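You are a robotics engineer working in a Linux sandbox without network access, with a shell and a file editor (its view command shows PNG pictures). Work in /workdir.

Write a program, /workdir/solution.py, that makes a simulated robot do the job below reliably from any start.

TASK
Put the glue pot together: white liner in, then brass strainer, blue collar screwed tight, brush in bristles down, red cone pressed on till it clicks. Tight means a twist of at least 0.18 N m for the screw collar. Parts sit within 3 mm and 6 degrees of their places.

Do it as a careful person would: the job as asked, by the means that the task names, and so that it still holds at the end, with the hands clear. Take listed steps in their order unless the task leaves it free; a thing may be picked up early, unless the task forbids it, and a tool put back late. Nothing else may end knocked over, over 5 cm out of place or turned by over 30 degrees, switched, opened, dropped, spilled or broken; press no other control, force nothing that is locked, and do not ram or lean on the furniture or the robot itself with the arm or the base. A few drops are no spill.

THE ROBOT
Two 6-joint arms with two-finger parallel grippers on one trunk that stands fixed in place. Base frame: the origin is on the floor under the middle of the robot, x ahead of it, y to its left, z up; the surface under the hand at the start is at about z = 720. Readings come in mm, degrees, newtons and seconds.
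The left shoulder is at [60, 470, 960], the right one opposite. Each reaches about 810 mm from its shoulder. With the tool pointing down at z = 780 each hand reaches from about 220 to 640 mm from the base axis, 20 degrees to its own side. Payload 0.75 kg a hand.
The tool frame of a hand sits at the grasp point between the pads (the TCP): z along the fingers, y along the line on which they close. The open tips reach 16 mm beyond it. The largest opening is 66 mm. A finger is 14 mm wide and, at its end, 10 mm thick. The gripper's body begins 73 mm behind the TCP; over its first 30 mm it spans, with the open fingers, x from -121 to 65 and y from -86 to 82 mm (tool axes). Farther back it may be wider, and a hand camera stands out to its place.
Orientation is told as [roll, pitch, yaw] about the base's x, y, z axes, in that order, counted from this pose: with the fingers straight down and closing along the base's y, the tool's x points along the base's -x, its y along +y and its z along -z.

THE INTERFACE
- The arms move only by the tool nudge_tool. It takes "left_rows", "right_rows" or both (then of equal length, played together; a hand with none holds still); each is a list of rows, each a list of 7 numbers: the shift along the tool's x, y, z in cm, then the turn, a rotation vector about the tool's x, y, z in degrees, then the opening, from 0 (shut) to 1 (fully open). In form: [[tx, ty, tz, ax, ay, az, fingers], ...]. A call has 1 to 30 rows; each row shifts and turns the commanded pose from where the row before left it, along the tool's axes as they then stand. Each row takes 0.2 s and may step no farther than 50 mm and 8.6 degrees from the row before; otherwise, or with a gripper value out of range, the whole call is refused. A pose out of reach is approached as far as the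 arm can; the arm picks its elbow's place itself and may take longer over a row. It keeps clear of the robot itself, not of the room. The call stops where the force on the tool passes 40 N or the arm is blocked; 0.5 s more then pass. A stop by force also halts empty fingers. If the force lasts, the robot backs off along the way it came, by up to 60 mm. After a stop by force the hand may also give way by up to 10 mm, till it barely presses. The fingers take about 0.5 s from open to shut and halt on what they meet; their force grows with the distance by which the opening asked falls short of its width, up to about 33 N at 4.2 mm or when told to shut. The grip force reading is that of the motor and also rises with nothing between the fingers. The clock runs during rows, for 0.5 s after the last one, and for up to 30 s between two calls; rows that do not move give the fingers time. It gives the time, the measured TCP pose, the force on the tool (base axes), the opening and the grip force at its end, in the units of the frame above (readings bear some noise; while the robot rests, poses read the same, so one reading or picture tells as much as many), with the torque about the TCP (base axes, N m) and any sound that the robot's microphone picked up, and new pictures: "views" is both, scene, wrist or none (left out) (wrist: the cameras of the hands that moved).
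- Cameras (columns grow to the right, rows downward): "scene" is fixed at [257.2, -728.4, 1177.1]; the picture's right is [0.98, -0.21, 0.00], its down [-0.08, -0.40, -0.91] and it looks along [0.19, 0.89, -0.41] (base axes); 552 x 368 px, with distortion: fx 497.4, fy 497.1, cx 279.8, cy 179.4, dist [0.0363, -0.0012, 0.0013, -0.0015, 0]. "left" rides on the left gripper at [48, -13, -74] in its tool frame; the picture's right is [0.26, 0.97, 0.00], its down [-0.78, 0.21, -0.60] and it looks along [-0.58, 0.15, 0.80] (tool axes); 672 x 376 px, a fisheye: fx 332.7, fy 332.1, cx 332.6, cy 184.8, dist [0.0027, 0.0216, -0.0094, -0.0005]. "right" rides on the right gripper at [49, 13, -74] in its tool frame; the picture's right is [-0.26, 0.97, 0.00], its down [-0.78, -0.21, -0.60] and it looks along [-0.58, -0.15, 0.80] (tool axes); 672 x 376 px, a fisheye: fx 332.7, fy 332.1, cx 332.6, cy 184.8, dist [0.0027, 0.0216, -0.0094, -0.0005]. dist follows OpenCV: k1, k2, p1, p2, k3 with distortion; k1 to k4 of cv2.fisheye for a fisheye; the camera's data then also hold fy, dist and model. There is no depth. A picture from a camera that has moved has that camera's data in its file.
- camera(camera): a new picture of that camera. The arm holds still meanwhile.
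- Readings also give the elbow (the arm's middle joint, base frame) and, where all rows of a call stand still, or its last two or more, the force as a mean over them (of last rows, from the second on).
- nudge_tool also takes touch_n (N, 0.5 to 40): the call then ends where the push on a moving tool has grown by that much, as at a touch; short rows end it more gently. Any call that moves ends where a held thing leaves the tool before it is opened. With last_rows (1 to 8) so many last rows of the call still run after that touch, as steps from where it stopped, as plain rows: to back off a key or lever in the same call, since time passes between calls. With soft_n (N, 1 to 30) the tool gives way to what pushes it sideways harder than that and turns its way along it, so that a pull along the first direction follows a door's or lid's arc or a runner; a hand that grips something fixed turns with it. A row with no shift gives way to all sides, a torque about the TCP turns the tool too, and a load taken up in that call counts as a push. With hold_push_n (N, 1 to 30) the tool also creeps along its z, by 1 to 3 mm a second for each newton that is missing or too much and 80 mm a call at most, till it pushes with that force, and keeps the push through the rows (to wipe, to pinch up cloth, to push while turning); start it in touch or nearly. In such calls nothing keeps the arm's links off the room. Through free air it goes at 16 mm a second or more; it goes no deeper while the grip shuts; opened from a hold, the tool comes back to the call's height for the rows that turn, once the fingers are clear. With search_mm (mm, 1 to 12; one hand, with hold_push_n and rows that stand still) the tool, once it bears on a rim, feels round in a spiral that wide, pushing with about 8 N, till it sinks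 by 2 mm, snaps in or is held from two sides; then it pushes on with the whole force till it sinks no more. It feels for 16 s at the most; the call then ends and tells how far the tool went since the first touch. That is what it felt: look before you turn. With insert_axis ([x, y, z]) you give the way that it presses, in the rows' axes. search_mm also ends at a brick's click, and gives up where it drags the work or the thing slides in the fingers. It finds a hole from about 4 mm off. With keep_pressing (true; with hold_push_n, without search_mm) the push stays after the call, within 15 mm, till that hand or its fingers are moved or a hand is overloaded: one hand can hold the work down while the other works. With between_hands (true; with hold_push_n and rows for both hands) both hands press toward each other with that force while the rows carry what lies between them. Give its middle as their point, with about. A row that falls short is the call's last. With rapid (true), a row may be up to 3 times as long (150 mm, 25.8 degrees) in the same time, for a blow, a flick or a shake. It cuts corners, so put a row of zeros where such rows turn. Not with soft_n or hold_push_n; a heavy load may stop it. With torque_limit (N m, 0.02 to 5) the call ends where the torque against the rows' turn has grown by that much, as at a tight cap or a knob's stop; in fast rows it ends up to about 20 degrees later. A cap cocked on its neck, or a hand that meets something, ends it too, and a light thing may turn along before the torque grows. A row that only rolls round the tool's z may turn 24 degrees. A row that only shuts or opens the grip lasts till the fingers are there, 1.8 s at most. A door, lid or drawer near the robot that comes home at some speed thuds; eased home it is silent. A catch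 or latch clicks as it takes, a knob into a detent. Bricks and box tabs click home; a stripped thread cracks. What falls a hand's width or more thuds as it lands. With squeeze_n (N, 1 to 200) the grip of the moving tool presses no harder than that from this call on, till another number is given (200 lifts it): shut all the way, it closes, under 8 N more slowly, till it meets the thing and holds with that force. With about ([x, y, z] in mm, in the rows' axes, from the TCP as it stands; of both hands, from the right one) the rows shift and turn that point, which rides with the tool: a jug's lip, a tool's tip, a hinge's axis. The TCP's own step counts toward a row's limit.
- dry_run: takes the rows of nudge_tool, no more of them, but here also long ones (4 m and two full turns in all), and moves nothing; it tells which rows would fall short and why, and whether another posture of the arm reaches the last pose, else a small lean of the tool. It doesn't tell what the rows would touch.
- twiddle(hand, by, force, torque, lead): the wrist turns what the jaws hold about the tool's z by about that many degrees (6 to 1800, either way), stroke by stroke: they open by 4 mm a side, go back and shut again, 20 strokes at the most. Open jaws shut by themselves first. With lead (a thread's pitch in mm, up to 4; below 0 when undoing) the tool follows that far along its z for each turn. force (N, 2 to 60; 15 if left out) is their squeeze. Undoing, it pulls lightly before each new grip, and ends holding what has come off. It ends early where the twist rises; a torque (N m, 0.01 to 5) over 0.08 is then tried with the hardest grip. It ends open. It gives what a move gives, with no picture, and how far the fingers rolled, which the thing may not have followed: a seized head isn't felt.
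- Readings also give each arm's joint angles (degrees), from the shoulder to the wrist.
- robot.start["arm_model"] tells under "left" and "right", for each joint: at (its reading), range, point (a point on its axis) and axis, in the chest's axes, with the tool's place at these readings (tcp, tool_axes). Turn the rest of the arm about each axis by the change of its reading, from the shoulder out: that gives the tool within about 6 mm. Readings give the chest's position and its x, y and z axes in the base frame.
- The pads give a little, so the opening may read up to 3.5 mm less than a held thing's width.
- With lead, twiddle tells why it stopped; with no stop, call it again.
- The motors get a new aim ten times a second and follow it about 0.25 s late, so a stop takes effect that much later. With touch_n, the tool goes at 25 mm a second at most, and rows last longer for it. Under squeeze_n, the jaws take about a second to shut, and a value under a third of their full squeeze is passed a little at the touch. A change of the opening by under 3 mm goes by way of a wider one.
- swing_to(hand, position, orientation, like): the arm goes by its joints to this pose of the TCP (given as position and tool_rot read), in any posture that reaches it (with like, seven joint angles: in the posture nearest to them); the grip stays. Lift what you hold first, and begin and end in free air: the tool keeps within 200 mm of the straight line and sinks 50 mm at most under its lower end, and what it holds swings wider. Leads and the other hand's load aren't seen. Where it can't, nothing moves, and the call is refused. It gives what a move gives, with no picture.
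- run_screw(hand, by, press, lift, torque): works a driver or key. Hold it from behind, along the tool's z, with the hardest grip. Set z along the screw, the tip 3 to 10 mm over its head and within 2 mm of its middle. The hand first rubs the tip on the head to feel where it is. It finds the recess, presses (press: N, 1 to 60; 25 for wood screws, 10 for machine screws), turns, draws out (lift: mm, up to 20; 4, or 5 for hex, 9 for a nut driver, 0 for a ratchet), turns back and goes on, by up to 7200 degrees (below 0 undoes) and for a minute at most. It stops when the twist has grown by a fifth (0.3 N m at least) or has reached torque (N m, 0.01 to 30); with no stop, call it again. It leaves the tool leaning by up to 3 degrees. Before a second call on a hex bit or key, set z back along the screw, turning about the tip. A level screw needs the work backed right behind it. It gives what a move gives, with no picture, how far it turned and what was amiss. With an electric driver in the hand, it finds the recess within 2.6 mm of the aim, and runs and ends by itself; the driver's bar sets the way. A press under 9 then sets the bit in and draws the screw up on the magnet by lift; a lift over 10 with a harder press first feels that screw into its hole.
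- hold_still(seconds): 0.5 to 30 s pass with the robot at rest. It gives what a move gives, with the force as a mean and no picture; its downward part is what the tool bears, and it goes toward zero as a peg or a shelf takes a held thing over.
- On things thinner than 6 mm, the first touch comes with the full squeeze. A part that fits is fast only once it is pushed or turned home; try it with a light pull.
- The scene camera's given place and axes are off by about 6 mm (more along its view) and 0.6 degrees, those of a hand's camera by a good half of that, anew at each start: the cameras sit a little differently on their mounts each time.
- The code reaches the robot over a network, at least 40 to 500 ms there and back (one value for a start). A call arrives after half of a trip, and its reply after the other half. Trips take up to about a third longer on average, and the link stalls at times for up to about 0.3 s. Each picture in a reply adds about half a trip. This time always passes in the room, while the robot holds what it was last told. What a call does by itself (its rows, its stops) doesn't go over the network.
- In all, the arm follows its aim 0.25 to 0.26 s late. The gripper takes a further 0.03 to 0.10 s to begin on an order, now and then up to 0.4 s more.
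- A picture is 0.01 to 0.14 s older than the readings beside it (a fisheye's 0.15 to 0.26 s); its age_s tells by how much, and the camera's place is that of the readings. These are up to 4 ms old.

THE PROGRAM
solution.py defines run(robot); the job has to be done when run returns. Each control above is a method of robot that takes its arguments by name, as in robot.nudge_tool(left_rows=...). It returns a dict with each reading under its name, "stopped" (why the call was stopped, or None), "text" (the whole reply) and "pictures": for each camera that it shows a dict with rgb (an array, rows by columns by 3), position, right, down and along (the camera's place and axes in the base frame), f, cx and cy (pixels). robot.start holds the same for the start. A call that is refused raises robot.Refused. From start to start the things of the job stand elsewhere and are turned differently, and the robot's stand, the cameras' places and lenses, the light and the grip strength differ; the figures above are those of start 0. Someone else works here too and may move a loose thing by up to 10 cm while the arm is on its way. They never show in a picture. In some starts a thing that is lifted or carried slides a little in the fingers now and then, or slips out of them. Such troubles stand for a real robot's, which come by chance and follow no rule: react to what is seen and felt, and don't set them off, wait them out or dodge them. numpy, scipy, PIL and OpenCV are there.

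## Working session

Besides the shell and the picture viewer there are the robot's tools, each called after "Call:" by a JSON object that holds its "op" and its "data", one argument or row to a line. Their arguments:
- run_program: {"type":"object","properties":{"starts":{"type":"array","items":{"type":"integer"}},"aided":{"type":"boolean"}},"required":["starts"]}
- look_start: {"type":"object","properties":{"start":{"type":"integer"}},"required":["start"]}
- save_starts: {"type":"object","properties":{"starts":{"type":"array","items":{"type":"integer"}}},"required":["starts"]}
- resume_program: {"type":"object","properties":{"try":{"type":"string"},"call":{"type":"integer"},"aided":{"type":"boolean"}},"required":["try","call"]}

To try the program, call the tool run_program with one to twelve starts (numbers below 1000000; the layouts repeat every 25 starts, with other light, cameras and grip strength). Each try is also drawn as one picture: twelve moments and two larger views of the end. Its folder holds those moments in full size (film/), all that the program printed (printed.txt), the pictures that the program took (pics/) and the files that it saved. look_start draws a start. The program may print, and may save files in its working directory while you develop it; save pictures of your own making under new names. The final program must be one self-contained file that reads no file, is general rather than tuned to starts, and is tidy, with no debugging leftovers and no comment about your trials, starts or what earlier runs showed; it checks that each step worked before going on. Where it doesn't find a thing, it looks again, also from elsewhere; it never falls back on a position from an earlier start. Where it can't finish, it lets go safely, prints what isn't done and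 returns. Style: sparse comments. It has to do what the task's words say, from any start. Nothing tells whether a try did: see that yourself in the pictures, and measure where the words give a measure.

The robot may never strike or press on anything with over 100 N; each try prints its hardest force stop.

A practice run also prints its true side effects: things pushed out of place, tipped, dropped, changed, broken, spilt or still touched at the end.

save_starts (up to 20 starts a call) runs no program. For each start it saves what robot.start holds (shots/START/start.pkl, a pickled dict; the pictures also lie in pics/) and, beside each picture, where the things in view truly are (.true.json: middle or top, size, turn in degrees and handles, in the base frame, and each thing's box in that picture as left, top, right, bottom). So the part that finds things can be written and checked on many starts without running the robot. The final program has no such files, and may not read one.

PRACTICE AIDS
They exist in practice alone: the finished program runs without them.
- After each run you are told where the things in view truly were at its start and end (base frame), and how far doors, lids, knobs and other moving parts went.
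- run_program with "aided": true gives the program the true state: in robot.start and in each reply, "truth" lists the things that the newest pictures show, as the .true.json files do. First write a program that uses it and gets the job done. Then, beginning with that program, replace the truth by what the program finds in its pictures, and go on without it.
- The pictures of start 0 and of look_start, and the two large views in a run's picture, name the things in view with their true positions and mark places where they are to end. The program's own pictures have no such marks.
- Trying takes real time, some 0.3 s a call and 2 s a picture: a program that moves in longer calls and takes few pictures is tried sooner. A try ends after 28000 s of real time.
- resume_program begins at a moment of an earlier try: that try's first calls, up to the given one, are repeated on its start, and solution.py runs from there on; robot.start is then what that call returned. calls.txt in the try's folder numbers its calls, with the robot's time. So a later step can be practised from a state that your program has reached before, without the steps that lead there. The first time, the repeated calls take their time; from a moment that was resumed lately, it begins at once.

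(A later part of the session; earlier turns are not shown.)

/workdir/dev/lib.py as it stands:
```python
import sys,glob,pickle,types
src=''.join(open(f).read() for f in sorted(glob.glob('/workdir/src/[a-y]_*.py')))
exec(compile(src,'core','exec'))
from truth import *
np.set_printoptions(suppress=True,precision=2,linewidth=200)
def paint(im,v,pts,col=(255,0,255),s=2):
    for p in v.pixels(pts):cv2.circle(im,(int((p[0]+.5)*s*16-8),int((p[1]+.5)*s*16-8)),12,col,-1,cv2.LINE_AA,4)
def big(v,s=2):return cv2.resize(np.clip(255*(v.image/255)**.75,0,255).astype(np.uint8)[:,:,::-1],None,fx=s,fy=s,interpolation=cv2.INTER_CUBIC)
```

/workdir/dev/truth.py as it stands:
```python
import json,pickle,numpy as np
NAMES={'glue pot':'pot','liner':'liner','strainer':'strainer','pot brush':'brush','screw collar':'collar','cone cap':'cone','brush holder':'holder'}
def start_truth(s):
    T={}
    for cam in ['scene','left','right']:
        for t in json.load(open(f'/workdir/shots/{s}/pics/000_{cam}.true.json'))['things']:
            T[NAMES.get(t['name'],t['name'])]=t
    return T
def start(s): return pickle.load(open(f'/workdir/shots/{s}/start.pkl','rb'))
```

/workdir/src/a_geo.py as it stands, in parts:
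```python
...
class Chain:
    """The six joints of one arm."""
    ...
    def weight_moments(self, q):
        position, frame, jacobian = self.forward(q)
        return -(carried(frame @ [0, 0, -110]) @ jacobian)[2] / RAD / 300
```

View /workdir/start0/pics/000_scene.png

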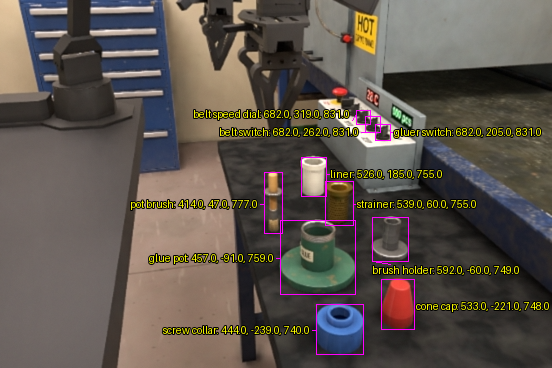

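View /workdir/start0/pics/000_right.png

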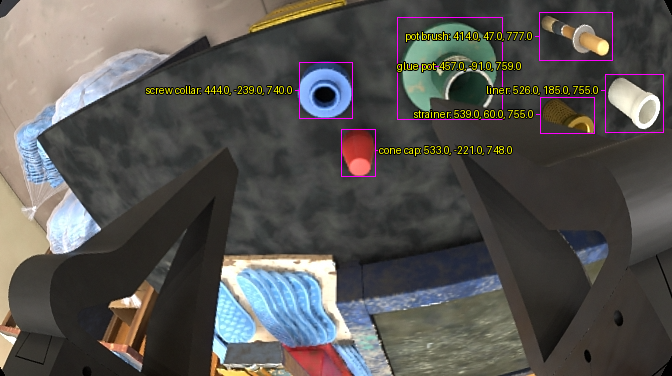

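```bash
cd /workdir/dev; cat cal1.py cal2.py; python -c "
from truth import *
import json
print(json.dumps(start_truth(0),indent=0)[:3000].replace('\n',' '))
for s in range(25):
    T=start_truth(s);print(s,' '.join(f'{n[:4]}({T[n][\"centre\"][0]:.0f},{T[n][\"centre\"][1]:.0f})' if n in T else n+'--' for n in ['pot','liner','strainer','collar','brush','cone','holder']))
"
```

```text
from cal0 import *
from scipy.sparse import lil_matrix
for v,(o,A) in zip(V,pickle.load(open('poses0.pkl','rb'))): v.o=o;v.A=A
# parameter -> list of (vertex, column)
G={'pot':[[(1,0)],[(2,0)],[(2,1),(3,1)],[(3,0)],[(4,0)],[(5,0)],[(4,1)],[(5,1),(6,1)],[(6,0),(7,0)]],
'liner':[[(1,0),(2,0)],[(1,1)],[(2,1),(3,1)],[(3,0),(4,0)],[(4,1),(5,1)],[(5,0),(6,0)]],
'strainer':[[(1,0),(2,0)],[(1,1)],[(2,1),(3,1)],[(3,0),(4,0)],[(4,1),(5,1)],[(5,0),(6,0)]],
'collar':[[(1,0)],[(2,0)],[(2,1),(3,1)],[(3,0)],[(4,0)],[(4,1),(5,1)],[(5,0),(6,0)]],
'cone':[[(1,0)],[(2,0)],[(2,1)],[(3,0)],[(3,1),(4,1)]],
'brush':[[(1,0),(2,0)],[(1,1)],[(3,0),(4,0)],[(5,0),(6,0)],[(6,1),(7,1)],[(7,0),(8,0)],[(8,1),(9,1)],[(9,0),(10,0)],[(11,0)],[(11,1),(12,1)]],
'holder':[[(1,0),(2,0)],[(2,1),(3,1)],[(3,0),(4,0)],[(4,1),(5,1)],[(5,0),(6,0)]]}
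PROF['pot'][5:7,1]=76;PROF['pot'][4,1]=65;PROF['brush'][6:10,1]+=2;PROF['brush'][10:,1]-=1
gp=[(n,g) for n in G for g in G[n]];names=list(W);W0={n:W[n].copy() for n in W};ng=len(gp)+14
def apply(x):
    pr={n:PROF[n].copy() for n in PROF}
    for k,(n,g) in enumerate(gp):
        for i,c in g:pr[n][i,c]+=x[k]
    return pr,{n:W[n]+[*x[len(gp)+2*i:len(gp)+2*i+2],0] for i,n in enumerate(names)}
for L in(4,3,3,2,2,2,1.5,1.5):
    H=np.zeros((ng+6*len(V),)*2);b=np.zeros(len(H));rs=[]
    var=[apply(np.eye(ng)[k]*0.01) for k in range(ng)]
    for vi,v in enumerate(V):
        for n,E,P,m,nn in gather(v,L):
            res=lambda P,o=None,A=None:((v.px(P,o,A)-m)*nn).sum(1)
            r=res(P);J=np.zeros((len(r),len(H)))
            for k in range(ng):
                if (k<len(gp) and gp[k][0]==n) or (k>=len(gp) and names[(k-len(gp))//2]==n): J[:,k]=(res(pts(var[k][0][n],var[k][1][n],E))-r)/0.01
            for k in range(6):
                e=np.eye(6)[k]*0.01;J[:,ng+6*vi+k]=(res(P,v.o+e[:3],rv(e[3:])@v.A)-r)/0.01
            w=1/(1+(r/(L/4))**2);H+=J.T@(J*w[:,None]);b+=J.T@(w*r);rs.append(r)
    H+=np.eye(len(H))*0.3
    for i,n in enumerate(names):
        for c in(0,1):k=len(gp)+2*i+c;H[k,k]+=30;b[k]+=30*(W[n][c]-W0[n][c])
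    x=-np.linalg.solve(H,b);pr,Wn=apply(x);PROF.update(pr);W.update(Wn)
    for vi,v in enumerate(V):e=x[ng+6*vi:ng+6*vi+6];v.o=v.o+e[:3];v.A=rv(e[3:])@v.A
    print(L,np.median(np.abs(np.concatenate(rs))))
for n in PROF:print(n,W[n]-W0[n],[tuple(float(a) for a in p[:2].round(1)) for p in PROF[n]])
for i,v in enumerate(V):print(i,v.h[0],'dpos',v.o-v.o0,'drot',Rot.from_matrix(v.A.T@v.A0).as_rotvec(degrees=True),'q',Q(v.r,v.h).round())
pickle.dump(([(v.o,v.A) for v in V],PROF,W),open('poses1.pkl','wb'))
from cal0 import *
poses,_,_=pickle.load(open('poses1.pkl','rb'));st=start(0)
for h in('right','left'):
    C=Chain(st,h);rows=[];ys=[];ids=[]
    for i,(v,(o,A)) in enumerate(zip(V,poses)):
        if v.h!=h or i in(27,28):continue
        q=Q(v.r,h);p,R,J=C.fk(q,True);w=J[3:]
        Jc=J.copy();Jc[:3]+=np.cross(w.T,v.o0-p).T*np.pi/180
        y=np.r_[o-v.o0,Rot.from_matrix(A.T@v.A0).as_rotvec(degrees=True)]
        # gravity moments of a mass in the gripper, and of a mass along the forearm
        g=lambda pt:-(J[2]+np.cross(w.T,pt-p)[:,2]*np.pi/180)*180/np.pi/300
        tg=g(p+R@[0,0,-110]);tx=g(p+R@[-30,0,-110])-tg
        HE=np.zeros((6,6));HE[:3,:3]=R;HE[3:,3:]=R
        rows.append(dict(off=Jc,he=HE,flex=Jc*tg,flexx=Jc*tx,sg=Jc*np.tanh((tg+0.3*tx)*30)));ys.append(y);ids.append((i,tg))
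    for use in(['off','he'],['off','he','flex'],['off','he','flex','flexx'],['off','he','flex','sg']):
        sig=dict(off=[1.5]*6,he=[4]*3+[.35]*3,flex=[.7,.7,.7,2,2,1],flexx=[0.01,.01,.01,3,3,.01],sg=[.01,.01,.01,1,1,.01])
        X=np.vstack([np.hstack([r[k] for k in use]) for r in rows]);S=np.concatenate([sig[k] for k in use]);y=np.concatenate(ys);wt=np.tile([1/.4]*3+[1/.1]*3,len(ys))
        th=np.linalg.solve((X*wt[:,None]).T@(X*wt[:,None])+np.diag(1/S**2),(X*wt[:,None]).T@(y*wt));res=(y-X@th).reshape(-1,6)
        print(h,use,'rms',res.std(0));print('   ',th.reshape(-1,6).tolist().__repr__() if 0 else th.reshape(-1,6).round(2).tolist())
    for (i,tg),r in zip(ids,res):print(i,r,tg[3:5])
{ "pot": { "name": "glue pot", "centre": [ 457.0, -91.0, 759.0 ], "size": [ 118.0, 118.0, 78.0 ], "yaw": -86.0, "tilt": 0, "foot_top_z": [ 720.0, 798.0 ], "box": [ 397, 17, 502, 119 ] }, "liner": { "name": "liner", "centre": [ 526.0, 185.0, 755.0 ], "size": [ 51.0, 51.0, 71.0 ], "yaw": -6.0, "tilt": 0, "foot_top_z": [ 720.0, 791.0 ], "box": [ 605, 74, 663, 132 ] }, "strainer": { "name": "strainer", "centre": [ 539.0, 60.0, 755.0 ], "size": [ 50.0, 50.0, 70.0 ], "yaw": -27.0, "tilt": 0, "foot_top_z": [ 720.0, 790.0 ], "box": [ 540, 97, 594, 133 ] }, "brush": { "name": "pot brush", "centre": [ 414.0, 47.0, 777.0 ], "size": [ 31.0, 31.0, 114.0 ], "yaw": 87.0, "tilt": 0, "foot_top_z": [ 720.0, 834.0 ], "box": [ 539, 12, 612, 60 ] }, "collar": { "name": "screw collar", "centre": [ 444.0, -239.0, 740.0 ], "size": [ 59.0, 59.0, 40.0 ], "yaw": 71.0, "tilt": 0, "foot_top_z": [ 720.0, 760.0 ], "box": [ 299, 62, 352, 118 ] }, "cone": { "name": "cone cap", "centre": [ 533.0, -221.0, 748.0 ], "size": [ 42.0, 42.0, 57.0 ], "yaw": 46.0, "tilt": 0, "foot_top_z": [ 720.0, 777.0 ], "box": [ 341, 129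, 375, 176 ] }, "holder": { "name": "brush holder", "centre": [ 592.0, -60.0, 749.0 ], "size": [ 60.0, 60.0, 58.0 ], "yaw": -90.0, "tilt": 0, "foot_top_z": [ 720.0, 778.0 ] }, "gluer switch": { "name": "gluer switch", "centre": [ 682.0, 205.0, 831.0 ], "handles": [ [ 682.0, 205.0, 838.0 ] ], "moves": "turns", "axis": [ 0.0, 0.0, -1.0 ], "pivot": [ 682.0, 205.0, 820.0 ], "now": -45.0, "shut_open": [ -45.0, 45.0 ] }, "belt switch": { "name": "belt switch", "centre": [ 682.0, 262.0, 831.0 ], "handles": [ [ 682.0, 262.0, 838.0 ] ], "moves": "turns", "axis": [ 0.0, 0.0, -1.0 ], "pivot": [ 682.0, 262.0, 820.0 ], "now": -45.0, "shut_open": [ -45.0, 45.0 ] }, "belt speed dial": { "name": "belt speed dial", "centre": [ 682.0, 319.0, 831.0 ], "handles": [ [ 682.0, 319.0, 838.0 ] ], "moves": "turns", "axis": [ 0.0, 0.0, -1.0 ], "pivot": [ 682.0, 319.0, 820.0 ], "now": -45.0, "shut_open": [ -45.0, 45.0 ] } }
0 pot(457,-91) line(526,185) stra(539,60) coll(444,-239) brus(414,47) cone(533,-221) hold(592,-60)
1 pot(359,35) line(495,143) stra(436,223) coll(492,-49) brus(329,-109) cone(403,-137) hold(492,40)
2 pot(405,96) line(423,252) stra(554,238) coll(464,-112) brus(557,-102) cone(456,-12) hold(542,90)
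3 pot(439,89) line(553,174) stra(445,262) coll(407,-29) brus(545,-3) cone(506,-96) hold(592,90)
4 pot(454,47) line(462,162) stra(596,161) coll(435,-138) brus(517,-145) cone(585,-34) hold(592,40)
5 pot(508,117) line(341,175) stra(356,-169) coll(341,34) brus(429,-87) cone(317,-47) hold(492,-10)
6 pot(403,88) line(422,307) stra(536,210) coll(445,-53) brus(553,15) cone(482,-151) hold(542,90)
7 pot(420,196) line(550,284) stra(471,42) coll(402,-106) brus(534,-60) cone(391,2) hold(542,140)
8 pot(486,-71) line(488,180) stra(581,76) coll(502,-270) brus(498,107) cone(613,-89) hold(592,-10)
9 pot(504,66) line(639,135) stra(595,219) coll(496,-144) brus(471,268) cone(619,-107) hold(642,40)
10 pot(415,55) line(417,226) stra(521,180) coll(446,-150) brus(554,-132) cone(386,-61) hold(542,40)
11 pot(379,-77) line(459,164) stra(453,51) coll(384,-217) brus(503,-78) cone(506,-253) hold(498,-56)
12 pot(467,-6) line(481,158) stra(583,196) coll(472,-217) brus(600,-32) cone(581,-179) hold(605,8)
13 pot(476,47) line(436,242) stra(584,164) coll(431,-171) brus(472,155) cone(586,-199) hold(592,40)
14 pot(361,79) line(486,218) stra(478,133) coll(357,-144) brus(367,210) cone(436,-58) hold(492,40)
15 pot(448,-17) line(590,127) stra(438,125) coll(417,-144) brus(476,-227) cone(600,-196) hold(592,-10)
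16 pot(478,52) line(503,260) stra(584,-108) coll(393,-68) brus(595,178) cone(518,-180) hold(592,40)
17 pot(404,51) line(541,160) stra(479,231) coll(378,-185) brus(483,-95) cone(529,-167) hold(542,40)
18 pot(544,-97) line(530,134) stra(410,9) coll(433,181) brus(353,90) cone(413,-143) hold(542,40)
19 pot(497,-56) line(491,95) stra(537,187) coll(522,-190) brus(641,-119) cone(630,-266) holder--
20 pot(370,140) line(377,294) stra(367,379) coll(328,19) brus(351,-74) cone(498,-3) hold(492,140)
21 pot(424,27) line(481,216) stra(366,173) coll(395,-172) brus(528,-188) cone(538,95) hold(542,-10)
22 pot(383,62) line(341,206) stra(469,296) coll(375,-101) brus(307,-46) cone(430,178) hold(492,90)
23 pot(362,-104) line(306,129) stra(429,44) coll(341,-264) brus(470,-278) cone(473,-186) hold(492,-60)
24 pot(465,-72) line(494,154) stra(517,51) coll(425,54) brus(590,113) cone(432,-181) hold(592,-60)
```

```bash
cd /workdir/dev; cat > h1.py <<'E'
from lib import *
L=pickle.load(open('../runs/006_start0/log.pkl','rb'));st=start(0)
C=Chain(st['arm_model']['right'],np.array(st['chest position']))
print(C.limits,C.span,C.rest)
for e in L:
    if e['h']=='right':print(f"{e['tag']:6s}",e['q'],'lag',e['qc']-e['q'],C.weight_moments(e['q'])[1:5],e['r'].get('right_wrist_force'),e['r'].get('right_wrist_torque'))
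E
python h1.py | cut -c1-190 | awk 'NR<60 || NR>92'; ls ../runs/006_start0 ../runs/006_start0/film
```

```text
[[-175.  175.]
 [-104.   70.]
 [   2.  178.]
 [-175.  175.]
 [-105.  126.]
 [-175.  175.]] 605.8932432719932 [41.01  9.26 85.26  0.05 86.09 40.91]
post   [38.29 16.8  97.54  0.68 60.   -0.3 ] lag [-0.26  0.55  0.81  0.14 -0.59 -0.46] [ 1.42  0.94 -0.    0.03] [1.6, 1.8, 3.1] [-0.11, 0.14, -0.01]
ramp   [38.28 17.26 97.7   1.37 59.78 -0.56] lag [ 0.25  0.6   0.15 -0.05  0.13  0.3 ] [ 1.42  0.93 -0.01  0.03] [-3.6, -3.3, 1.0] [0.05, -0.12, 0.0]
ramp   [38.91 17.9  97.43  1.66 60.6  -0.05] lag [ 0.12  0.46 -0.08  0.16 -0.19  0.3 ] [ 1.42  0.93 -0.01  0.02] [-7.1, -6.7, -0.7] [0.09, -0.18, 0.01]
ramp   [39.44 18.   97.48  2.15 60.52  0.73] lag [ 0.09  0.86 -0.63  0.17  0.39  0.01] [ 1.42  0.92 -0.01  0.02] [-5.1, -3.8, 0.3] [-0.07, 0.06, 0.07]
ramp   [39.91 18.67 96.81  2.82 61.29  0.91] lag [ 0.12  0.69 -0.46  0.    0.13  0.34] [ 1.43  0.92 -0.01  0.02] [-6.2, -5.2, -0.7] [0.1, -0.14, 0.01]
ramp   [40.65 19.07 96.56  2.9  61.5   1.72] lag [-0.12  0.79 -0.71  0.42  0.41  0.02] [ 1.43  0.92 -0.01  0.01] [-6.2, -5.5, -0.8] [0.11, -0.18, 0.05]
ramp   [41.05 19.68 95.97  3.56 62.21  2.34] lag [-0.02  0.68 -0.62  0.25  0.21 -0.1 ] [ 1.44  0.91 -0.01  0.01] [-6.4, -6.2, -1.0] [0.11, -0.16, 0.0]
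ramp   [41.47 20.02 95.62  4.01 62.39  2.47] lag [ 0.06  0.84 -0.77  0.31  0.53  0.28] [ 1.44  0.91 -0.02  0.01] [-6.2, -6.4, -1.2] [0.1, -0.19, 0.03]
ramp   [41.9  20.77 94.75  4.59 63.3   3.29] lag [ 0.14  0.59 -0.4   0.23  0.11 -0.05] [ 1.45  0.91 -0.02  0.01] [-6.1, -6.8, -1.3] [0.11, -0.19, 0.02]
ramp   [41.75 20.77 94.74  4.47 63.05  2.78] lag [-0.22  0.09  0.11 -0.15 -0.14 -0.04] [ 1.45  0.91 -0.02  0.01] [0.0, 1.5, 1.4] [-0.07, 0.21, -0.02]
ramp   [41.27 20.77 95.03  3.8  62.44  2.56] lag [-0.23 -0.41  0.32  0.02 -0.02 -0.32] [ 1.45  0.91 -0.02  0.01] [5.0, 4.1, 1.9] [-0.12, 0.18, -0.01]
ramp   [40.6  20.8  95.35  3.63 62.16  1.46] lag [-0.07 -0.94  0.5  -0.31 -0.25  0.28] [ 1.45  0.91 -0.01  0.01] [5.7, 5.7, 0.5] [-0.08, 0.16, -0.04]
ramp   [40.23 20.75 95.9   3.09 61.69  1.32] lag [-0.2  -1.39  0.45 -0.27 -0.28 -0.08] [ 1.44  0.9  -0.01  0.01] [7.0, 7.1, -1.2] [-0.11, 0.17, -0.01]
ramp   [39.69 20.49 96.12  2.75 61.26  0.91] lag [-0.15 -1.63  0.73 -0.44 -0.35 -0.17] [ 1.44  0.91 -0.01  0.01] [7.3, 7.1, -1.1] [-0.13, 0.22, -0.01]
ramp   [39.38 20.01 96.52  1.99 60.98  0.37] lag [-0.35 -1.65  0.83 -0.17 -0.57 -0.12] [ 1.44  0.91 -0.01  0.01] [8.1, 5.8, -0.6] [-0.03, 0.12, -0.03]
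ramp   [38.78 19.28 97.29  1.79 60.26 -0.16] lag [-0.24 -1.42  0.56 -0.47 -0.35 -0.1 ] [ 1.43  0.91 -0.01  0.02] [8.1, 6.7, -1.1] [-0.06, 0.15, -0.03]
ramp   [38.35 18.54 98.37  1.06 59.24 -0.74] lag [-0.32 -1.18 -0.02 -0.24  0.17 -0.02] [ 1.42  0.91 -0.    0.02] [7.4, 6.2, -0.9] [-0.11, 0.2, -0.05]
ramp   [37.73 18.4  98.46  0.65 59.19 -1.25] lag [-0.2  -1.54  0.39 -0.33 -0.28 -0.01] [ 1.42  0.91 -0.    0.02] [5.6, 4.6, -1.2] [0.0, 0.03, -0.06]
ramp   [37.38 17.56 99.26  0.01 58.42 -1.37] lag [-0.35 -1.2   0.09 -0.19 -0.01 -0.39] [1.41 0.92 0.   0.02] [7.3, 5.8, -1.1] [-0.1, 0.17, -0.07]
ramp   [36.72 17.15 99.53 -0.34 58.25 -2.24] lag [-0.19 -1.29  0.32 -0.34 -0.33 -0.02] [1.4  0.92 0.   0.03] [7.3, 6.3, -0.9] [-0.11, 0.17, -0.06]
ramp   [ 36.4   16.71 100.06  -1.2   57.52  -2.29] lag [-0.37 -1.35  0.29  0.02 -0.11 -0.47] [1.4  0.92 0.   0.03] [7.2, 5.4, -1.1] [-0.08, 0.22, 0.02]
ramp   [ 35.8   15.86 100.78  -1.26  57.11  -3.44] lag [-0.27 -1.    0.07 -0.42 -0.2   0.18] [1.39 0.93 0.01 0.03] [8.3, 5.7, -0.4] [-0.11, 0.16, 0.0]
ramp   [ 35.41  15.53 101.22  -1.99  56.55  -3.61] lag [-0.38 -1.18  0.13 -0.19 -0.13 -0.15] [1.39 0.93 0.01 0.03] [7.7, 6.3, -1.1] [-0.09, 0.17, -0.03]
ramp   [ 34.58  15.09 101.63  -2.25  56.11  -4.67] lag [-0.05 -1.24  0.22 -0.43 -0.19  0.41] [1.38 0.93 0.01 0.04] [7.6, 5.7, -0.1] [-0.12, 0.13, 0.02]
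ramp   [ 34.26  14.64 102.1   -2.95  55.5   -4.86] lag [-0.22 -1.29  0.25 -0.23 -0.09  0.11] [1.38 0.93 0.01 0.04] [6.8, 5.9, -0.2] [-0.08, 0.19, -0.02]
ramp   [ 34.48  14.62 102.1   -2.85  55.88  -4.22] lag [ 0.05 -0.76 -0.25  0.17  0.04 -0.04] [1.38 0.93 0.01 0.04] [-0.2, -0.8, -3.4] [0.06, -0.11, 0.02]
ramp   [ 34.92  14.55 101.77  -2.08  56.34  -4.13] lag [ 0.11 -0.2  -0.42 -0.1   0.07  0.37] [1.38 0.93 0.01 0.04] [-3.9, -3.8, -2.3] [0.06, -0.17, 0.01]
ramp   [ 35.36  14.57 101.38  -1.61  56.48  -3.36] lag [ 0.17  0.29 -0.53 -0.07  0.43  0.1 ] [1.38 0.94 0.01 0.04] [-5.8, -4.7, -2.3] [0.11, -0.22, 0.04]
ramp   [ 35.83  14.68 100.84  -1.09  57.05  -3.19] lag [ 0.2   0.68 -0.49 -0.09  0.36  0.43] [1.39 0.94 0.   0.04] [-7.1, -5.8, -1.0] [0.08, -0.2, 0.01]
ramp   [ 36.45  15.11 100.49  -0.92  57.4   -2.18] lag [ 0.08  0.75 -0.64  0.24  0.51 -0.08] [1.39 0.94 0.   0.04] [-6.4, -4.7, -0.8] [0.11, -0.19, 0.05]
ramp   [36.93 15.61 99.57 -0.23 58.56 -1.78] lag [ 0.1   0.75 -0.22  0.05 -0.14  0.03] [1.4  0.94 0.   0.03] [-5.5, -3.7, -1.3] [0.04, -0.08, 0.0]
ramp   [37.31 16.16 99.28  0.29 58.71 -1.68] lag [ 0.22  0.7  -0.42  0.03  0.2   0.42] [ 1.4   0.93 -0.    0.03] [-6.3, -5.3, -2.0] [0.12, -0.22, 0.06]
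ramp   [37.81 16.82 98.55  0.76 59.48 -1.02] lag [ 0.22  0.54 -0.2   0.06 -0.06  0.26] [ 1.41  0.93 -0.    0.03] [-6.5, -4.9, -1.3] [0.1, -0.16, 0.01]
ramp   [38.24 16.89 98.5   1.38 59.55 -0.6 ] lag [ 0.29  0.96 -0.65 -0.06  0.36  0.35] [ 1.41  0.93 -0.01  0.03] [-4.9, -4.4, 0.1] [0.07, -0.14, 0.03]
ramp   [38.79 17.51 97.83  1.78 60.3  -0.24] lag [ 0.24  0.85 -0.47  0.04  0.11  0.48] [ 1.42  0.93 -0.01  0.02] [-7.1, -5.9, -1.6] [0.1, -0.18, 0.03]
ramp   [39.42 18.04 97.39  1.92 60.66  0.82] lag [ 0.12  0.81 -0.54  0.4   0.25 -0.08] [ 1.42  0.92 -0.01  0.02] [-7.5, -5.7, -0.5] [0.09, -0.22, 0.03]
ramp   [39.93 18.55 96.94  2.58 61.18  1.14] lag [ 0.1   0.81 -0.59  0.24  0.23  0.11] [ 1.43  0.92 -0.01  0.02] [-5.9, -6.4, -1.1] [0.02, -0.17, 0.04]
big    [ 34.21  14.67 102.32  -2.87  55.18  -4.65] lag [-0.17 -1.31  0.03 -0.31  0.24 -0.11] [1.38 0.93 0.01 0.04] [7.5, 5.8, 0.5] [-0.05, 0.2, -0.05]
big2   [ 34.24  14.57 102.48  -3.09  55.09  -4.69] lag [-0.21 -1.22 -0.13 -0.09  0.32 -0.07] [1.38 0.93 0.01 0.04] [7.3, 5.5, -0.3] [-0.08, 0.17, -0.06]
big    [41.85 20.45 95.28  4.35 62.72  3.21] lag [ 0.18  0.91 -0.93  0.47  0.69  0.03] [ 1.44  0.91 -0.02  0.01] [-6.3, -4.7, -0.7] [0.06, -0.16, 0.02]
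big2   [41.89 20.73 94.89  4.48 63.21  3.23] lag [ 0.14  0.63 -0.54  0.33  0.2   0.01] [ 1.45  0.91 -0.02  0.01] [-4.6, -3.7, -1.0] [0.12, -0.18, -0.02]
big    [ 34.23  14.44 101.93  -2.99  55.99  -4.59] lag [-0.2  -1.08  0.42 -0.19 -0.58 -0.16] [1.38 0.94 0.01 0.04] [6.4, 6.1, -0.5] [-0.06, 0.14, -0.04]
big2   [ 34.18  14.42 101.98  -3.1   56.05  -4.68] lag [-0.15 -1.06  0.37 -0.08 -0.64 -0.07] [1.38 0.94 0.01 0.04] [7.2, 5.7, 0.0] [-0.07, 0.2, -0.03]
big    [41.63 20.49 94.95  4.47 63.14  2.77] lag [ 0.4   0.87 -0.59  0.35  0.27  0.47] [ 1.45  0.91 -0.02  0.01] [-6.8, -6.8, -1.9] [0.08, -0.13, 0.03]
big2   [41.68 20.66 94.75  4.59 63.25  2.77] lag [ 0.35  0.69 -0.4   0.23  0.17  0.47] [ 1.45  0.91 -0.02  0.01] [-6.4, -5.9, -1.1] [0.09, -0.14, 0.05]
big    [38.11 19.11 97.47  1.16 59.96 -0.71] lag [-0.08 -1.76  0.88 -0.34 -0.55 -0.04] [ 1.43  0.91 -0.    0.02] [7.4, 6.6, -0.2] [-0.11, 0.19, 0.0]
big2   [38.1  18.86 97.73  0.93 59.66 -0.62] lag [-0.07 -1.51  0.62 -0.11 -0.24 -0.14] [ 1.42  0.91 -0.    0.02] [7.6, 5.6, -0.3] [-0.1, 0.2, -0.02]
post   [37.24 47.15 46.62  0.96 81.28 -0.75] lag [-0.4   0.34 -0.2  -0.14 -0.07 -0.01] [ 1.89  1.02 -0.    0.03] [-13.5, -10.0, -2.8] [0.15, -0.13, -0.01]
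ramp   [37.24 47.37 46.39  1.42 81.39 -0.32] lag [ 0.11  0.62 -0.46 -0.1   0.32  0.06] [ 1.89  1.02 -0.01  0.03] [-8.5, -6.1, -0.9] [0.07, -0.11, 0.03]
ramp   [37.74 47.89 45.96  1.58 81.98  0.27] lag [ 0.11  0.6  -0.53  0.24  0.22 -0.03] [ 1.89  1.02 -0.01  0.02] [-8.1, -7.5, 0.0] [-0.01, -0.1, 0.04]
ramp   [38.24 48.31 45.6   2.15 82.5   0.71] lag [ 0.1   0.69 -0.67  0.17  0.2   0.03] [ 1.9   1.02 -0.01  0.02] [-12.8, -10.6, -2.5] [0.05, -0.18, 0.02]
ramp   [38.74 48.8  45.24  2.53 82.73  1.28] lag [ 0.1   0.7  -0.82  0.29  0.47 -0.03] [ 1.9   1.01 -0.01  0.02] [-13.9, -10.9, -2.5] [0.07, -0.18, 0.01]
ramp   [39.13 49.55 44.15  3.53 83.72  1.7 ] lag [ 0.21  0.45 -0.23 -0.21 -0.02  0.04] [ 1.9   1.01 -0.02  0.01] [-13.1, -11.3, -1.9] [0.07, -0.19, -0.03]
big    [40.58 50.76 43.34  4.56 84.7   2.72] lag [ 0.27  0.74 -0.92  0.26  0.5   0.52] [ 1.9   1.   -0.02  0.01] [-12.9, -10.9, -2.2] [0.11, -0.18, 0.04]
big2   [40.6  50.82 43.2   4.56 84.78  2.75] lag [ 0.24  0.67 -0.78  0.26  0.43  0.5 ] [ 1.9   1.   -0.02  0.01] [-9.8, -9.1, -0.8] [0.1, -0.18, -0.01]
big    [33.03 45.52 49.78 -2.66 77.8  -4.52] lag [-0.19 -2.03  0.65 -0.52 -0.6  -0.24] [1.88 1.03 0.01 0.04] [14.7, 9.1, 0.7] [-0.03, 0.22, -0.02]
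big2   [33.02 45.46 49.9  -2.76 77.73 -4.51] lag [-0.17 -1.96  0.52 -0.42 -0.53 -0.25] [1.88 1.03 0.01 0.04] [13.2, 9.2, 0.3] [-0.08, 0.2, -0.01]
big    [40.69 51.02 42.57  4.67 85.49  2.88] lag [ 0.16  0.47 -0.15  0.15 -0.29  0.36] [ 1.91  1.   -0.02  0.  ] [-12.8, -10.9, -2.6] [0.09, -0.14, 0.01]
big2   [40.71 51.1  42.47  4.77 85.5   3.  ] lag [ 0.13  0.4  -0.05  0.05 -0.3   0.24] [ 1.91  1.   -0.02  0.  ] [-11.4, -10.3, -1.9] [0.06, -0.17, -0.02]
big    [36.99 49.56 45.55  1.03 82.04 -0.59] lag [-0.15 -2.06  0.87 -0.21 -0.84 -0.16] [ 1.9   1.01 -0.01  0.01] [15.4, 10.4, 1.0] [-0.09, 0.16, -0.03]
big2   [36.94 49.5  45.61  1.03 82.04 -0.65] lag [-0.1  -2.01  0.81 -0.21 -0.83 -0.11] [ 1.9   1.01 -0.01  0.01] [14.0, 10.2, -0.2] [-0.08, 0.18, -0.02]
floor  [ 23.34  13.47  82.04  15.72 116.62  25.49] lag [ 0.09 -1.22  0.98  0.15  0.04  0.55] [ 1.26  0.84 -0.07 -0.15] [8.2, 3.3, 0.7] [0.03, -0.21, -0.08]
fing   [ 23.32  13.34  82.33  15.79 116.66  25.47] lag [ 0.1  -1.08  0.69  0.09  0.    0.56] [ 1.26  0.84 -0.07 -0.16] [8.1, 3.8, 0.1] [0.03, -0.21, -0.04]
fing   [ 23.2   13.3   82.38  15.93 116.82  25.61] lag [ 0.22 -1.04  0.65 -0.06 -0.15  0.42] [ 1.26  0.84 -0.07 -0.16] [6.6, 3.1, 0.6] [0.04, -0.21, -0.05]
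fing   [ 23.21  13.28  82.39  15.94 116.83  25.62] lag [ 0.22 -1.02  0.64 -0.06 -0.16  0.42] [ 1.26  0.84 -0.07 -0.16] [9.0, 3.5, 1.0] [0.03, 0.05, 0.01]
fing   [ 23.21  13.21  82.48  15.94 116.8   25.61] lag [ 0.21 -0.96  0.55 -0.06 -0.14  0.42] [ 1.26  0.84 -0.07 -0.16] [8.0, 2.8, 0.9] [0.08, 0.01, 0.01]
fing   [ 23.17  13.16  82.51  15.97 116.8   25.68] lag [ 0.26 -0.9   0.51 -0.09 -0.14  0.36] [ 1.26  0.84 -0.07 -0.16] [5.0, 2.6, -0.5] [0.1, -0.09, -0.05]
fing   [ 23.2   13.16  82.5   15.89 116.85  25.68] lag [ 0.22 -0.9   0.53 -0.02 -0.19  0.36] [ 1.26  0.84 -0.07 -0.16] [-1.5, -0.5, -1.5] [0.02, -0.22, -0.06]
       [31.4  -6.41 99.77  1.37 87.73 31.2 ] lag [ 0.37 -1.14  0.85 -0.52 -0.69  0.24] [ 1.08  0.99 -0.01 -0.01] [6.4, 3.1, 2.9] [-0.03, 0.16, 0.03]
       [42.96 43.88 55.81  0.71 80.46 -0.5 ] lag [ 0.29  0.86 -0.54  0.11 -0.34 -0.26] [ 1.82  0.98 -0.   -0.  ] [-9.9, -9.6, -0.9] [-0.13, 0.18, -0.03]
       [43.11 47.15 58.63  0.73 73.46 -0.45] lag [ 0.14  0.61  0.75  0.09 -0.49 -0.31] [ 1.83  0.97 -0.    0.  ] [2.4, 1.9, 2.3] [-0.12, 0.16, -0.02]
fine   [43.22 48.31 59.66  0.94 72.3  -1.31] lag [ 0.17  0.45  0.76 -0.03 -0.47  0.24] [ 1.83  0.95 -0.   -0.  ] [-0.5, 1.4, 2.5] [-0.01, 0.08, -0.02]
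fine   [43.33 48.5  59.52  0.73 72.42 -0.53] lag [ 0.09  0.09  0.91  0.05 -0.58  0.02] [ 1.83  0.95 -0.   -0.  ] [-1.5, -2.6, 0.8] [0.09, 0.02, 0.01]
fine   [43.35 48.53 59.5   0.73 72.41 -0.51] lag [-0.02 -0.31  1.08  0.14 -0.68 -0.22] [ 1.83  0.95 -0.   -0.  ] [1.3, 2.9, 1.5] [-0.17, 0.1, -0.01]
       [43.35 48.53 59.54  0.73 72.38 -0.52] lag [-0.01 -0.3   1.04  0.14 -0.66 -0.21] [ 1.83  0.95 -0.   -0.  ] [-1.6, -2.0, 1.3] [0.0, -0.02, -0.01]
fine   [43.23 51.08 61.78  0.88 66.3  -0.87] lag [ 0.01  0.65  0.51  0.08 -0.1  -0.1 ] [ 1.83  0.93 -0.    0.  ] [2.0, 1.8, 3.2] [-0.16, 0.15, 0.0]
fine   [43.24 52.09 61.75  0.86 66.81 -0.85] lag [ 0.02  0.59 -0.01  0.04 -0.06 -0.01] [ 1.82  0.91 -0.   -0.  ] [-7.6, -6.7, 1.9] [0.11, -0.11, 0.01]
fine   [43.26 52.34 61.07  0.65 67.14 -0.74] lag [ 0.02  0.28  0.16  0.21 -0.34 -0.03] [ 1.83  0.91 -0.   -0.  ] [-9.3, -8.3, 1.8] [0.04, 0.02, 0.01]
       [43.24 52.5  60.72  0.75 67.24 -0.8 ] lag [ 0.03  0.13  0.52  0.1  -0.44  0.03] [ 1.83  0.92 -0.   -0.  ] [-9.1, -9.7, 1.9] [0.1, -0.15, 0.03]
shut   [43.26 52.53 60.69  0.75 67.23 -0.78] lag [ 0.01  0.09  0.54  0.1  -0.43  0.01] [ 1.83  0.92 -0.   -0.  ] [-0.9, -1.1, 1.5] [-0.09, 0.06, 0.06]
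lift   [43.29 52.48 60.66  0.75 67.8  -0.74] lag [-0.04 -1.39  0.37  0.07  0.19 -0.01] [ 1.83  0.91 -0.   -0.01] [4.6, 4.9, -2.5] [0.07, -0.09, -0.02]
lift   [43.3  52.24 60.54  0.74 68.87 -0.72] lag [-0.05 -2.05  0.21  0.08  0.31 -0.04] [ 1.83  0.91 -0.   -0.01] [7.0, 6.8, -4.4] [0.13, -0.15, 0.02]
lift   [43.3  51.5  60.47  0.73 70.28 -0.69] lag [-0.05 -2.16 -0.09  0.09  0.13 -0.07] [ 1.82  0.92 -0.   -0.01] [-1.4, -1.4, -4.2] [0.15, -0.16, 0.03]
lift   [43.29 50.74 60.06  0.83 71.45 -0.72] lag [-0.04 -2.21 -0.13 -0.01  0.22 -0.04] [ 1.82  0.92 -0.   -0.01] [-0.6, -0.7, -5.0] [0.17, -0.16, 0.0]
       [43.3  51.71 60.62  0.76 67.01 -0.75] lag [-0.05  0.32  0.62  0.05 -0.16 -0.01] [ 1.84  0.93 -0.    0.  ] [2.6, 2.3, 2.9] [-0.14, 0.16, 0.0]
       [43.3  51.74 60.6   0.76 67.11 -0.85] lag [-0.05  0.29  0.64  0.06 -0.26  0.09] [ 1.84  0.93 -0.    0.  ] [-3.5, -3.0, -0.9] [0.17, -0.1, -0.04]
       [43.34 46.28 56.84  0.59 79.03 -0.61] lag [-0.09 -1.54 -1.57  0.23  1.08 -0.14] [ 1.82  0.96 -0.   -0.01] [-1.6, -1.5, -4.2] [0.16, -0.11, -0.01]
       [ 21.88  12.22 111.52   1.3   57.12  -1.37] lag [ 0.07 -1.13  0.46 -0.48 -0.07  0.61] [ 1.23  0.83 -0.   -0.  ] [8.0, 2.8, -1.5] [-0.04, 0.2, -0.02]
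       [ 21.88  25.76 116.47   1.66  37.03  -1.5 ] lag [ 0.08  1.16  0.12 -0.84 -0.41  0.74] [ 1.23  0.62 -0.    0.  ] [2.0, 0.4, 2.9] [-0.07, 0.12, 0.0]
touch  [ 21.92  27.72 116.45   1.55  35.58  -1.39] lag [ 0.04  6.49 -0.53 -0.73 -5.59  0.63] [ 1.23  0.59 -0.    0.  ] [3.3, 0.1, -3.0] [0.08, -0.17, -0.04]
after  [ 21.94  27.63 116.55   1.7   36.17  -1.38] lag [ 0.02  6.58 -0.63 -0.88 -6.18  0.62] [ 1.22  0.58 -0.   -0.  ] [-1.0, -0.8, -1.9] [0.02, -0.21, 0.05]
up     [ 21.9   23.27 116.51   0.91  41.17  -0.93] lag [ 0.06 -0.88 -0.21 -0.09  0.27  0.17] [ 1.22  0.64 -0.   -0.01] [2.6, 1.8, -5.8] [0.11, -0.21, -0.03]
down   [ 21.97  25.74 116.57   0.67  36.84  -0.61] lag [-0.01  1.18  0.02  0.15 -0.22 -0.15] [ 1.23  0.62 -0.    0.  ] [0.9, -0.3, 3.0] [-0.09, 0.2, 0.02]
touch  [ 22.13  30.64 116.44   0.55  32.76  -0.39] lag [-0.17  3.57 -0.52  0.27 -2.77 -0.37] [ 1.22  0.54 -0.    0.  ] [-4.5, 0.0, 2.8] [0.07, -0.13, 0.04]
after  [ 22.14  30.67 116.31   0.55  32.86  -0.37] lag [-0.18  3.54 -0.38  0.27 -2.88 -0.39] [ 1.23  0.55 -0.    0.  ] [-5.2, -2.5, 0.1] [0.06, -0.2, 0.01]
up     [ 22.19  23.96 116.24   0.62  40.74  -0.23] lag [-0.23 -1.57  0.06  0.2   0.69 -0.53] [ 1.22  0.64 -0.   -0.01] [1.3, -0.3, -4.8] [0.11, -0.18, -0.02]
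down   [ 22.19  25.99 116.4    0.66  36.55  -0.29] lag [-0.23  0.92  0.19  0.16  0.07 -0.47] [ 1.23  0.62 -0.    0.01] [2.4, 0.6, 3.3] [-0.05, 0.18, -0.02]
push   [ 22.21  30.63 116.43   0.56  32.18  -0.21] lag [-0.25 -3.72  0.16  0.26  4.44 -0.55] [ 1.23  0.55 -0.    0.  ] [-6.5, -3.9, 20.4] [-0.16, 0.48, -0.05]
after  [ 22.21  30.63 116.43   0.56  32.18  -0.21] lag [-0.25 -3.72  0.16  0.26  4.44 -0.55] [ 1.23  0.55 -0.    0.  ] [-7.6, -3.1, 23.0] [-0.16, 0.45, -0.01]
up     [ 22.19  25.5  116.31   0.78  39.93  -0.56] lag [-0.23 -3.11 -0.01  0.04  1.5  -0.2 ] [ 1.22  0.61 -0.   -0.01] [2.5, 1.6, -4.7] [0.06, -0.18, 0.02]
down   [ 22.12  27.82 116.4    1.02  35.92  -0.75] lag [-0.16 -0.91  0.18 -0.2   0.7  -0.01] [ 1.23  0.58 -0.   -0.  ] [0.1, -0.9, 1.9] [-0.13, 0.21, 0.02]
       [ 21.88  12.78 112.07   0.92  57.5   -1.16] lag [ 0.08 -2.71 -0.88 -0.1   1.36  0.4 ] [ 1.22  0.81 -0.   -0.01] [-1.3, 0.9, -4.9] [0.12, -0.19, -0.05]
../runs/006_start0:
calls.txt
film
film.png
log.pkl
pics
printed.txt
solution.py

../runs/006_start0/film:
00_0s.png
01_16s.png
02_32s.png
03_49s.png
04_66s.png
05_82s.png
06_94s.png
07_113s.png
08_134s.png
09_146s.png
10_155s.png
11_181s.png
```

View /workdir/runs/006_start0/film.png

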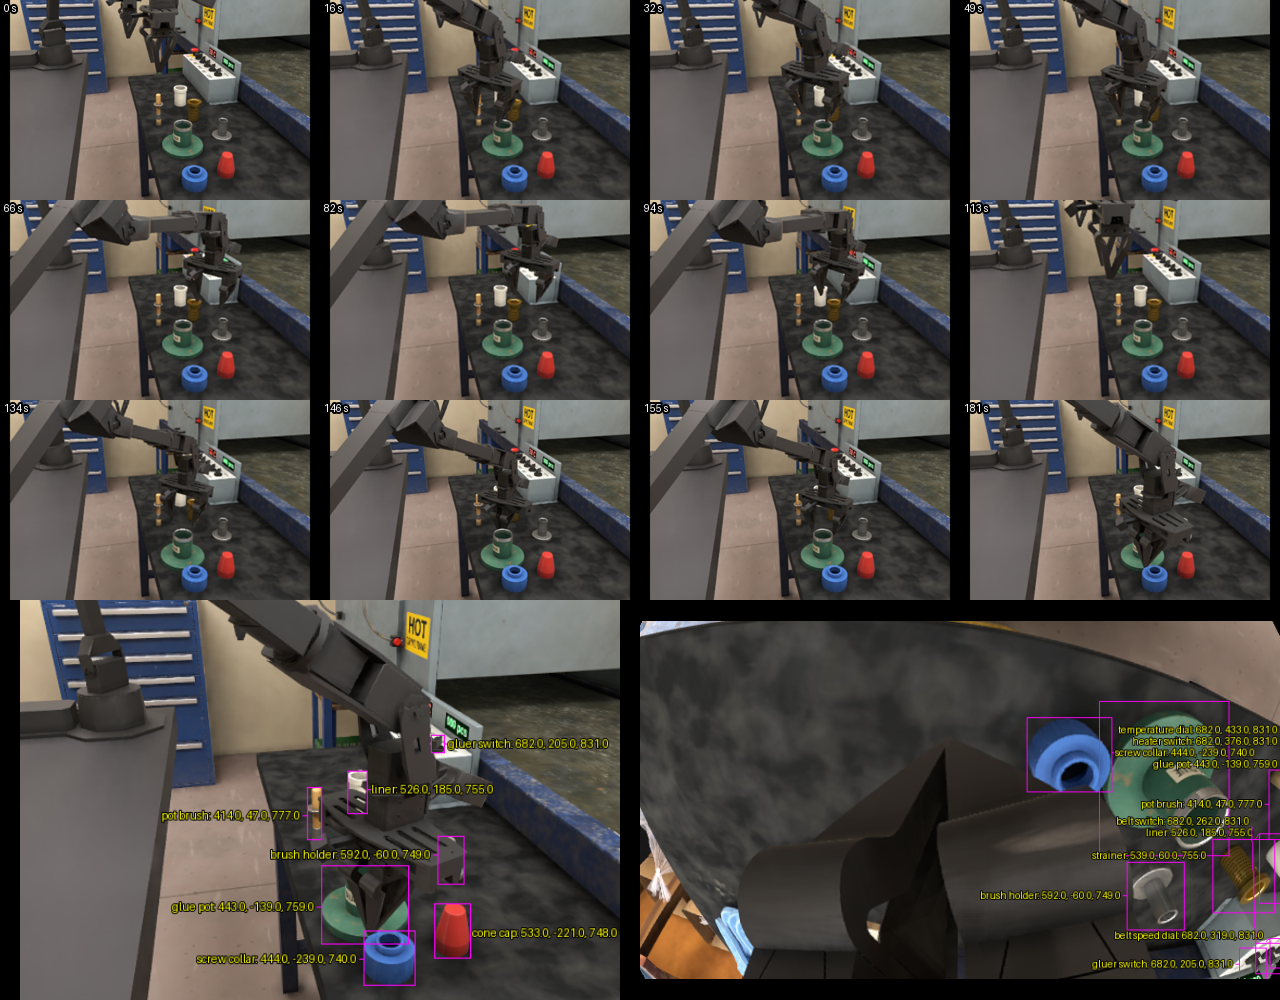

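```bash
cd /workdir/dev; cat > h2.py <<'E'
from lib import *
ims=[]
for run in('005','006'):
  L=pickle.load(open(f'../runs/{run}_start0/log.pkl','rb'));st=start(0)
  off={'right':[0.42,-0.02,-0.1,-0.82,0.04,0.71],'left':[-1.1,0.2,-0.2,2.25,0.9,-2.1]}
  for i,e in enumerate(L):
    pics=e['r'].get('pictures') or {}
    if 'scene' in pics:print(run,i,e.get('tag'),e['h'],e['r'][e['h']+'_position'],e['r'][e['h']+'_tool_rot'])
E
python h2.py; ls ../runs/004_start0/pics | grep scene; python -c "
import cv2
a=cv2.imread('/workdir/runs/006_start0/film/11_181s.png');print(a.shape)
b=cv2.imread('/workdir/runs/006_start0/film/05_82s.png')
import numpy as np
o=np.hstack([a[:,150:480],b[:,150:480]]);o=(255*(o/255)**.55).astype(np.uint8)
cv2.imwrite('a.png',cv2.resize(o,None,fx=2.4,fy=2.4,interpolation=cv2.INTER_CUBIC))"
```

```text
005 46  right [464.7, -221.5, 792.4] [-4.0, -9.3, 55.2]
005 47  right [461.2, -223.5, 792.4] [-3.4, -8.0, 55.1]
005 48  right [460.0, -224.4, 800.0] [-3.2, -7.7, 55.1]
005 49  right [459.6, -224.6, 814.2] [-3.4, -8.0, 55.1]
005 50  right [457.9, -225.9, 826.0] [-3.4, -7.9, 55.1]
005 55  right [464.9, -221.9, 792.9] [-3.8, -9.0, 55.2]
006 121 shut right [457.8, -92.3, 777.2] [0.7, 0.4, 43.7]
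006 122 lift right [456.4, -93.3, 777.8] [0.7, 0.9, 43.7]
006 123 lift right [454.7, -94.8, 780.8] [0.7, 1.6, 43.7]
006 124 lift right [453.0, -96.3, 788.3] [0.7, 2.2, 43.7]
006 125 lift right [453.1, -95.9, 797.6] [0.8, 2.2, 43.7]
006 127  right [460.0, -89.7, 785.2] [0.7, -0.6, 43.8]
000_scene.json
000_scene.png
(400, 640, 3)
```

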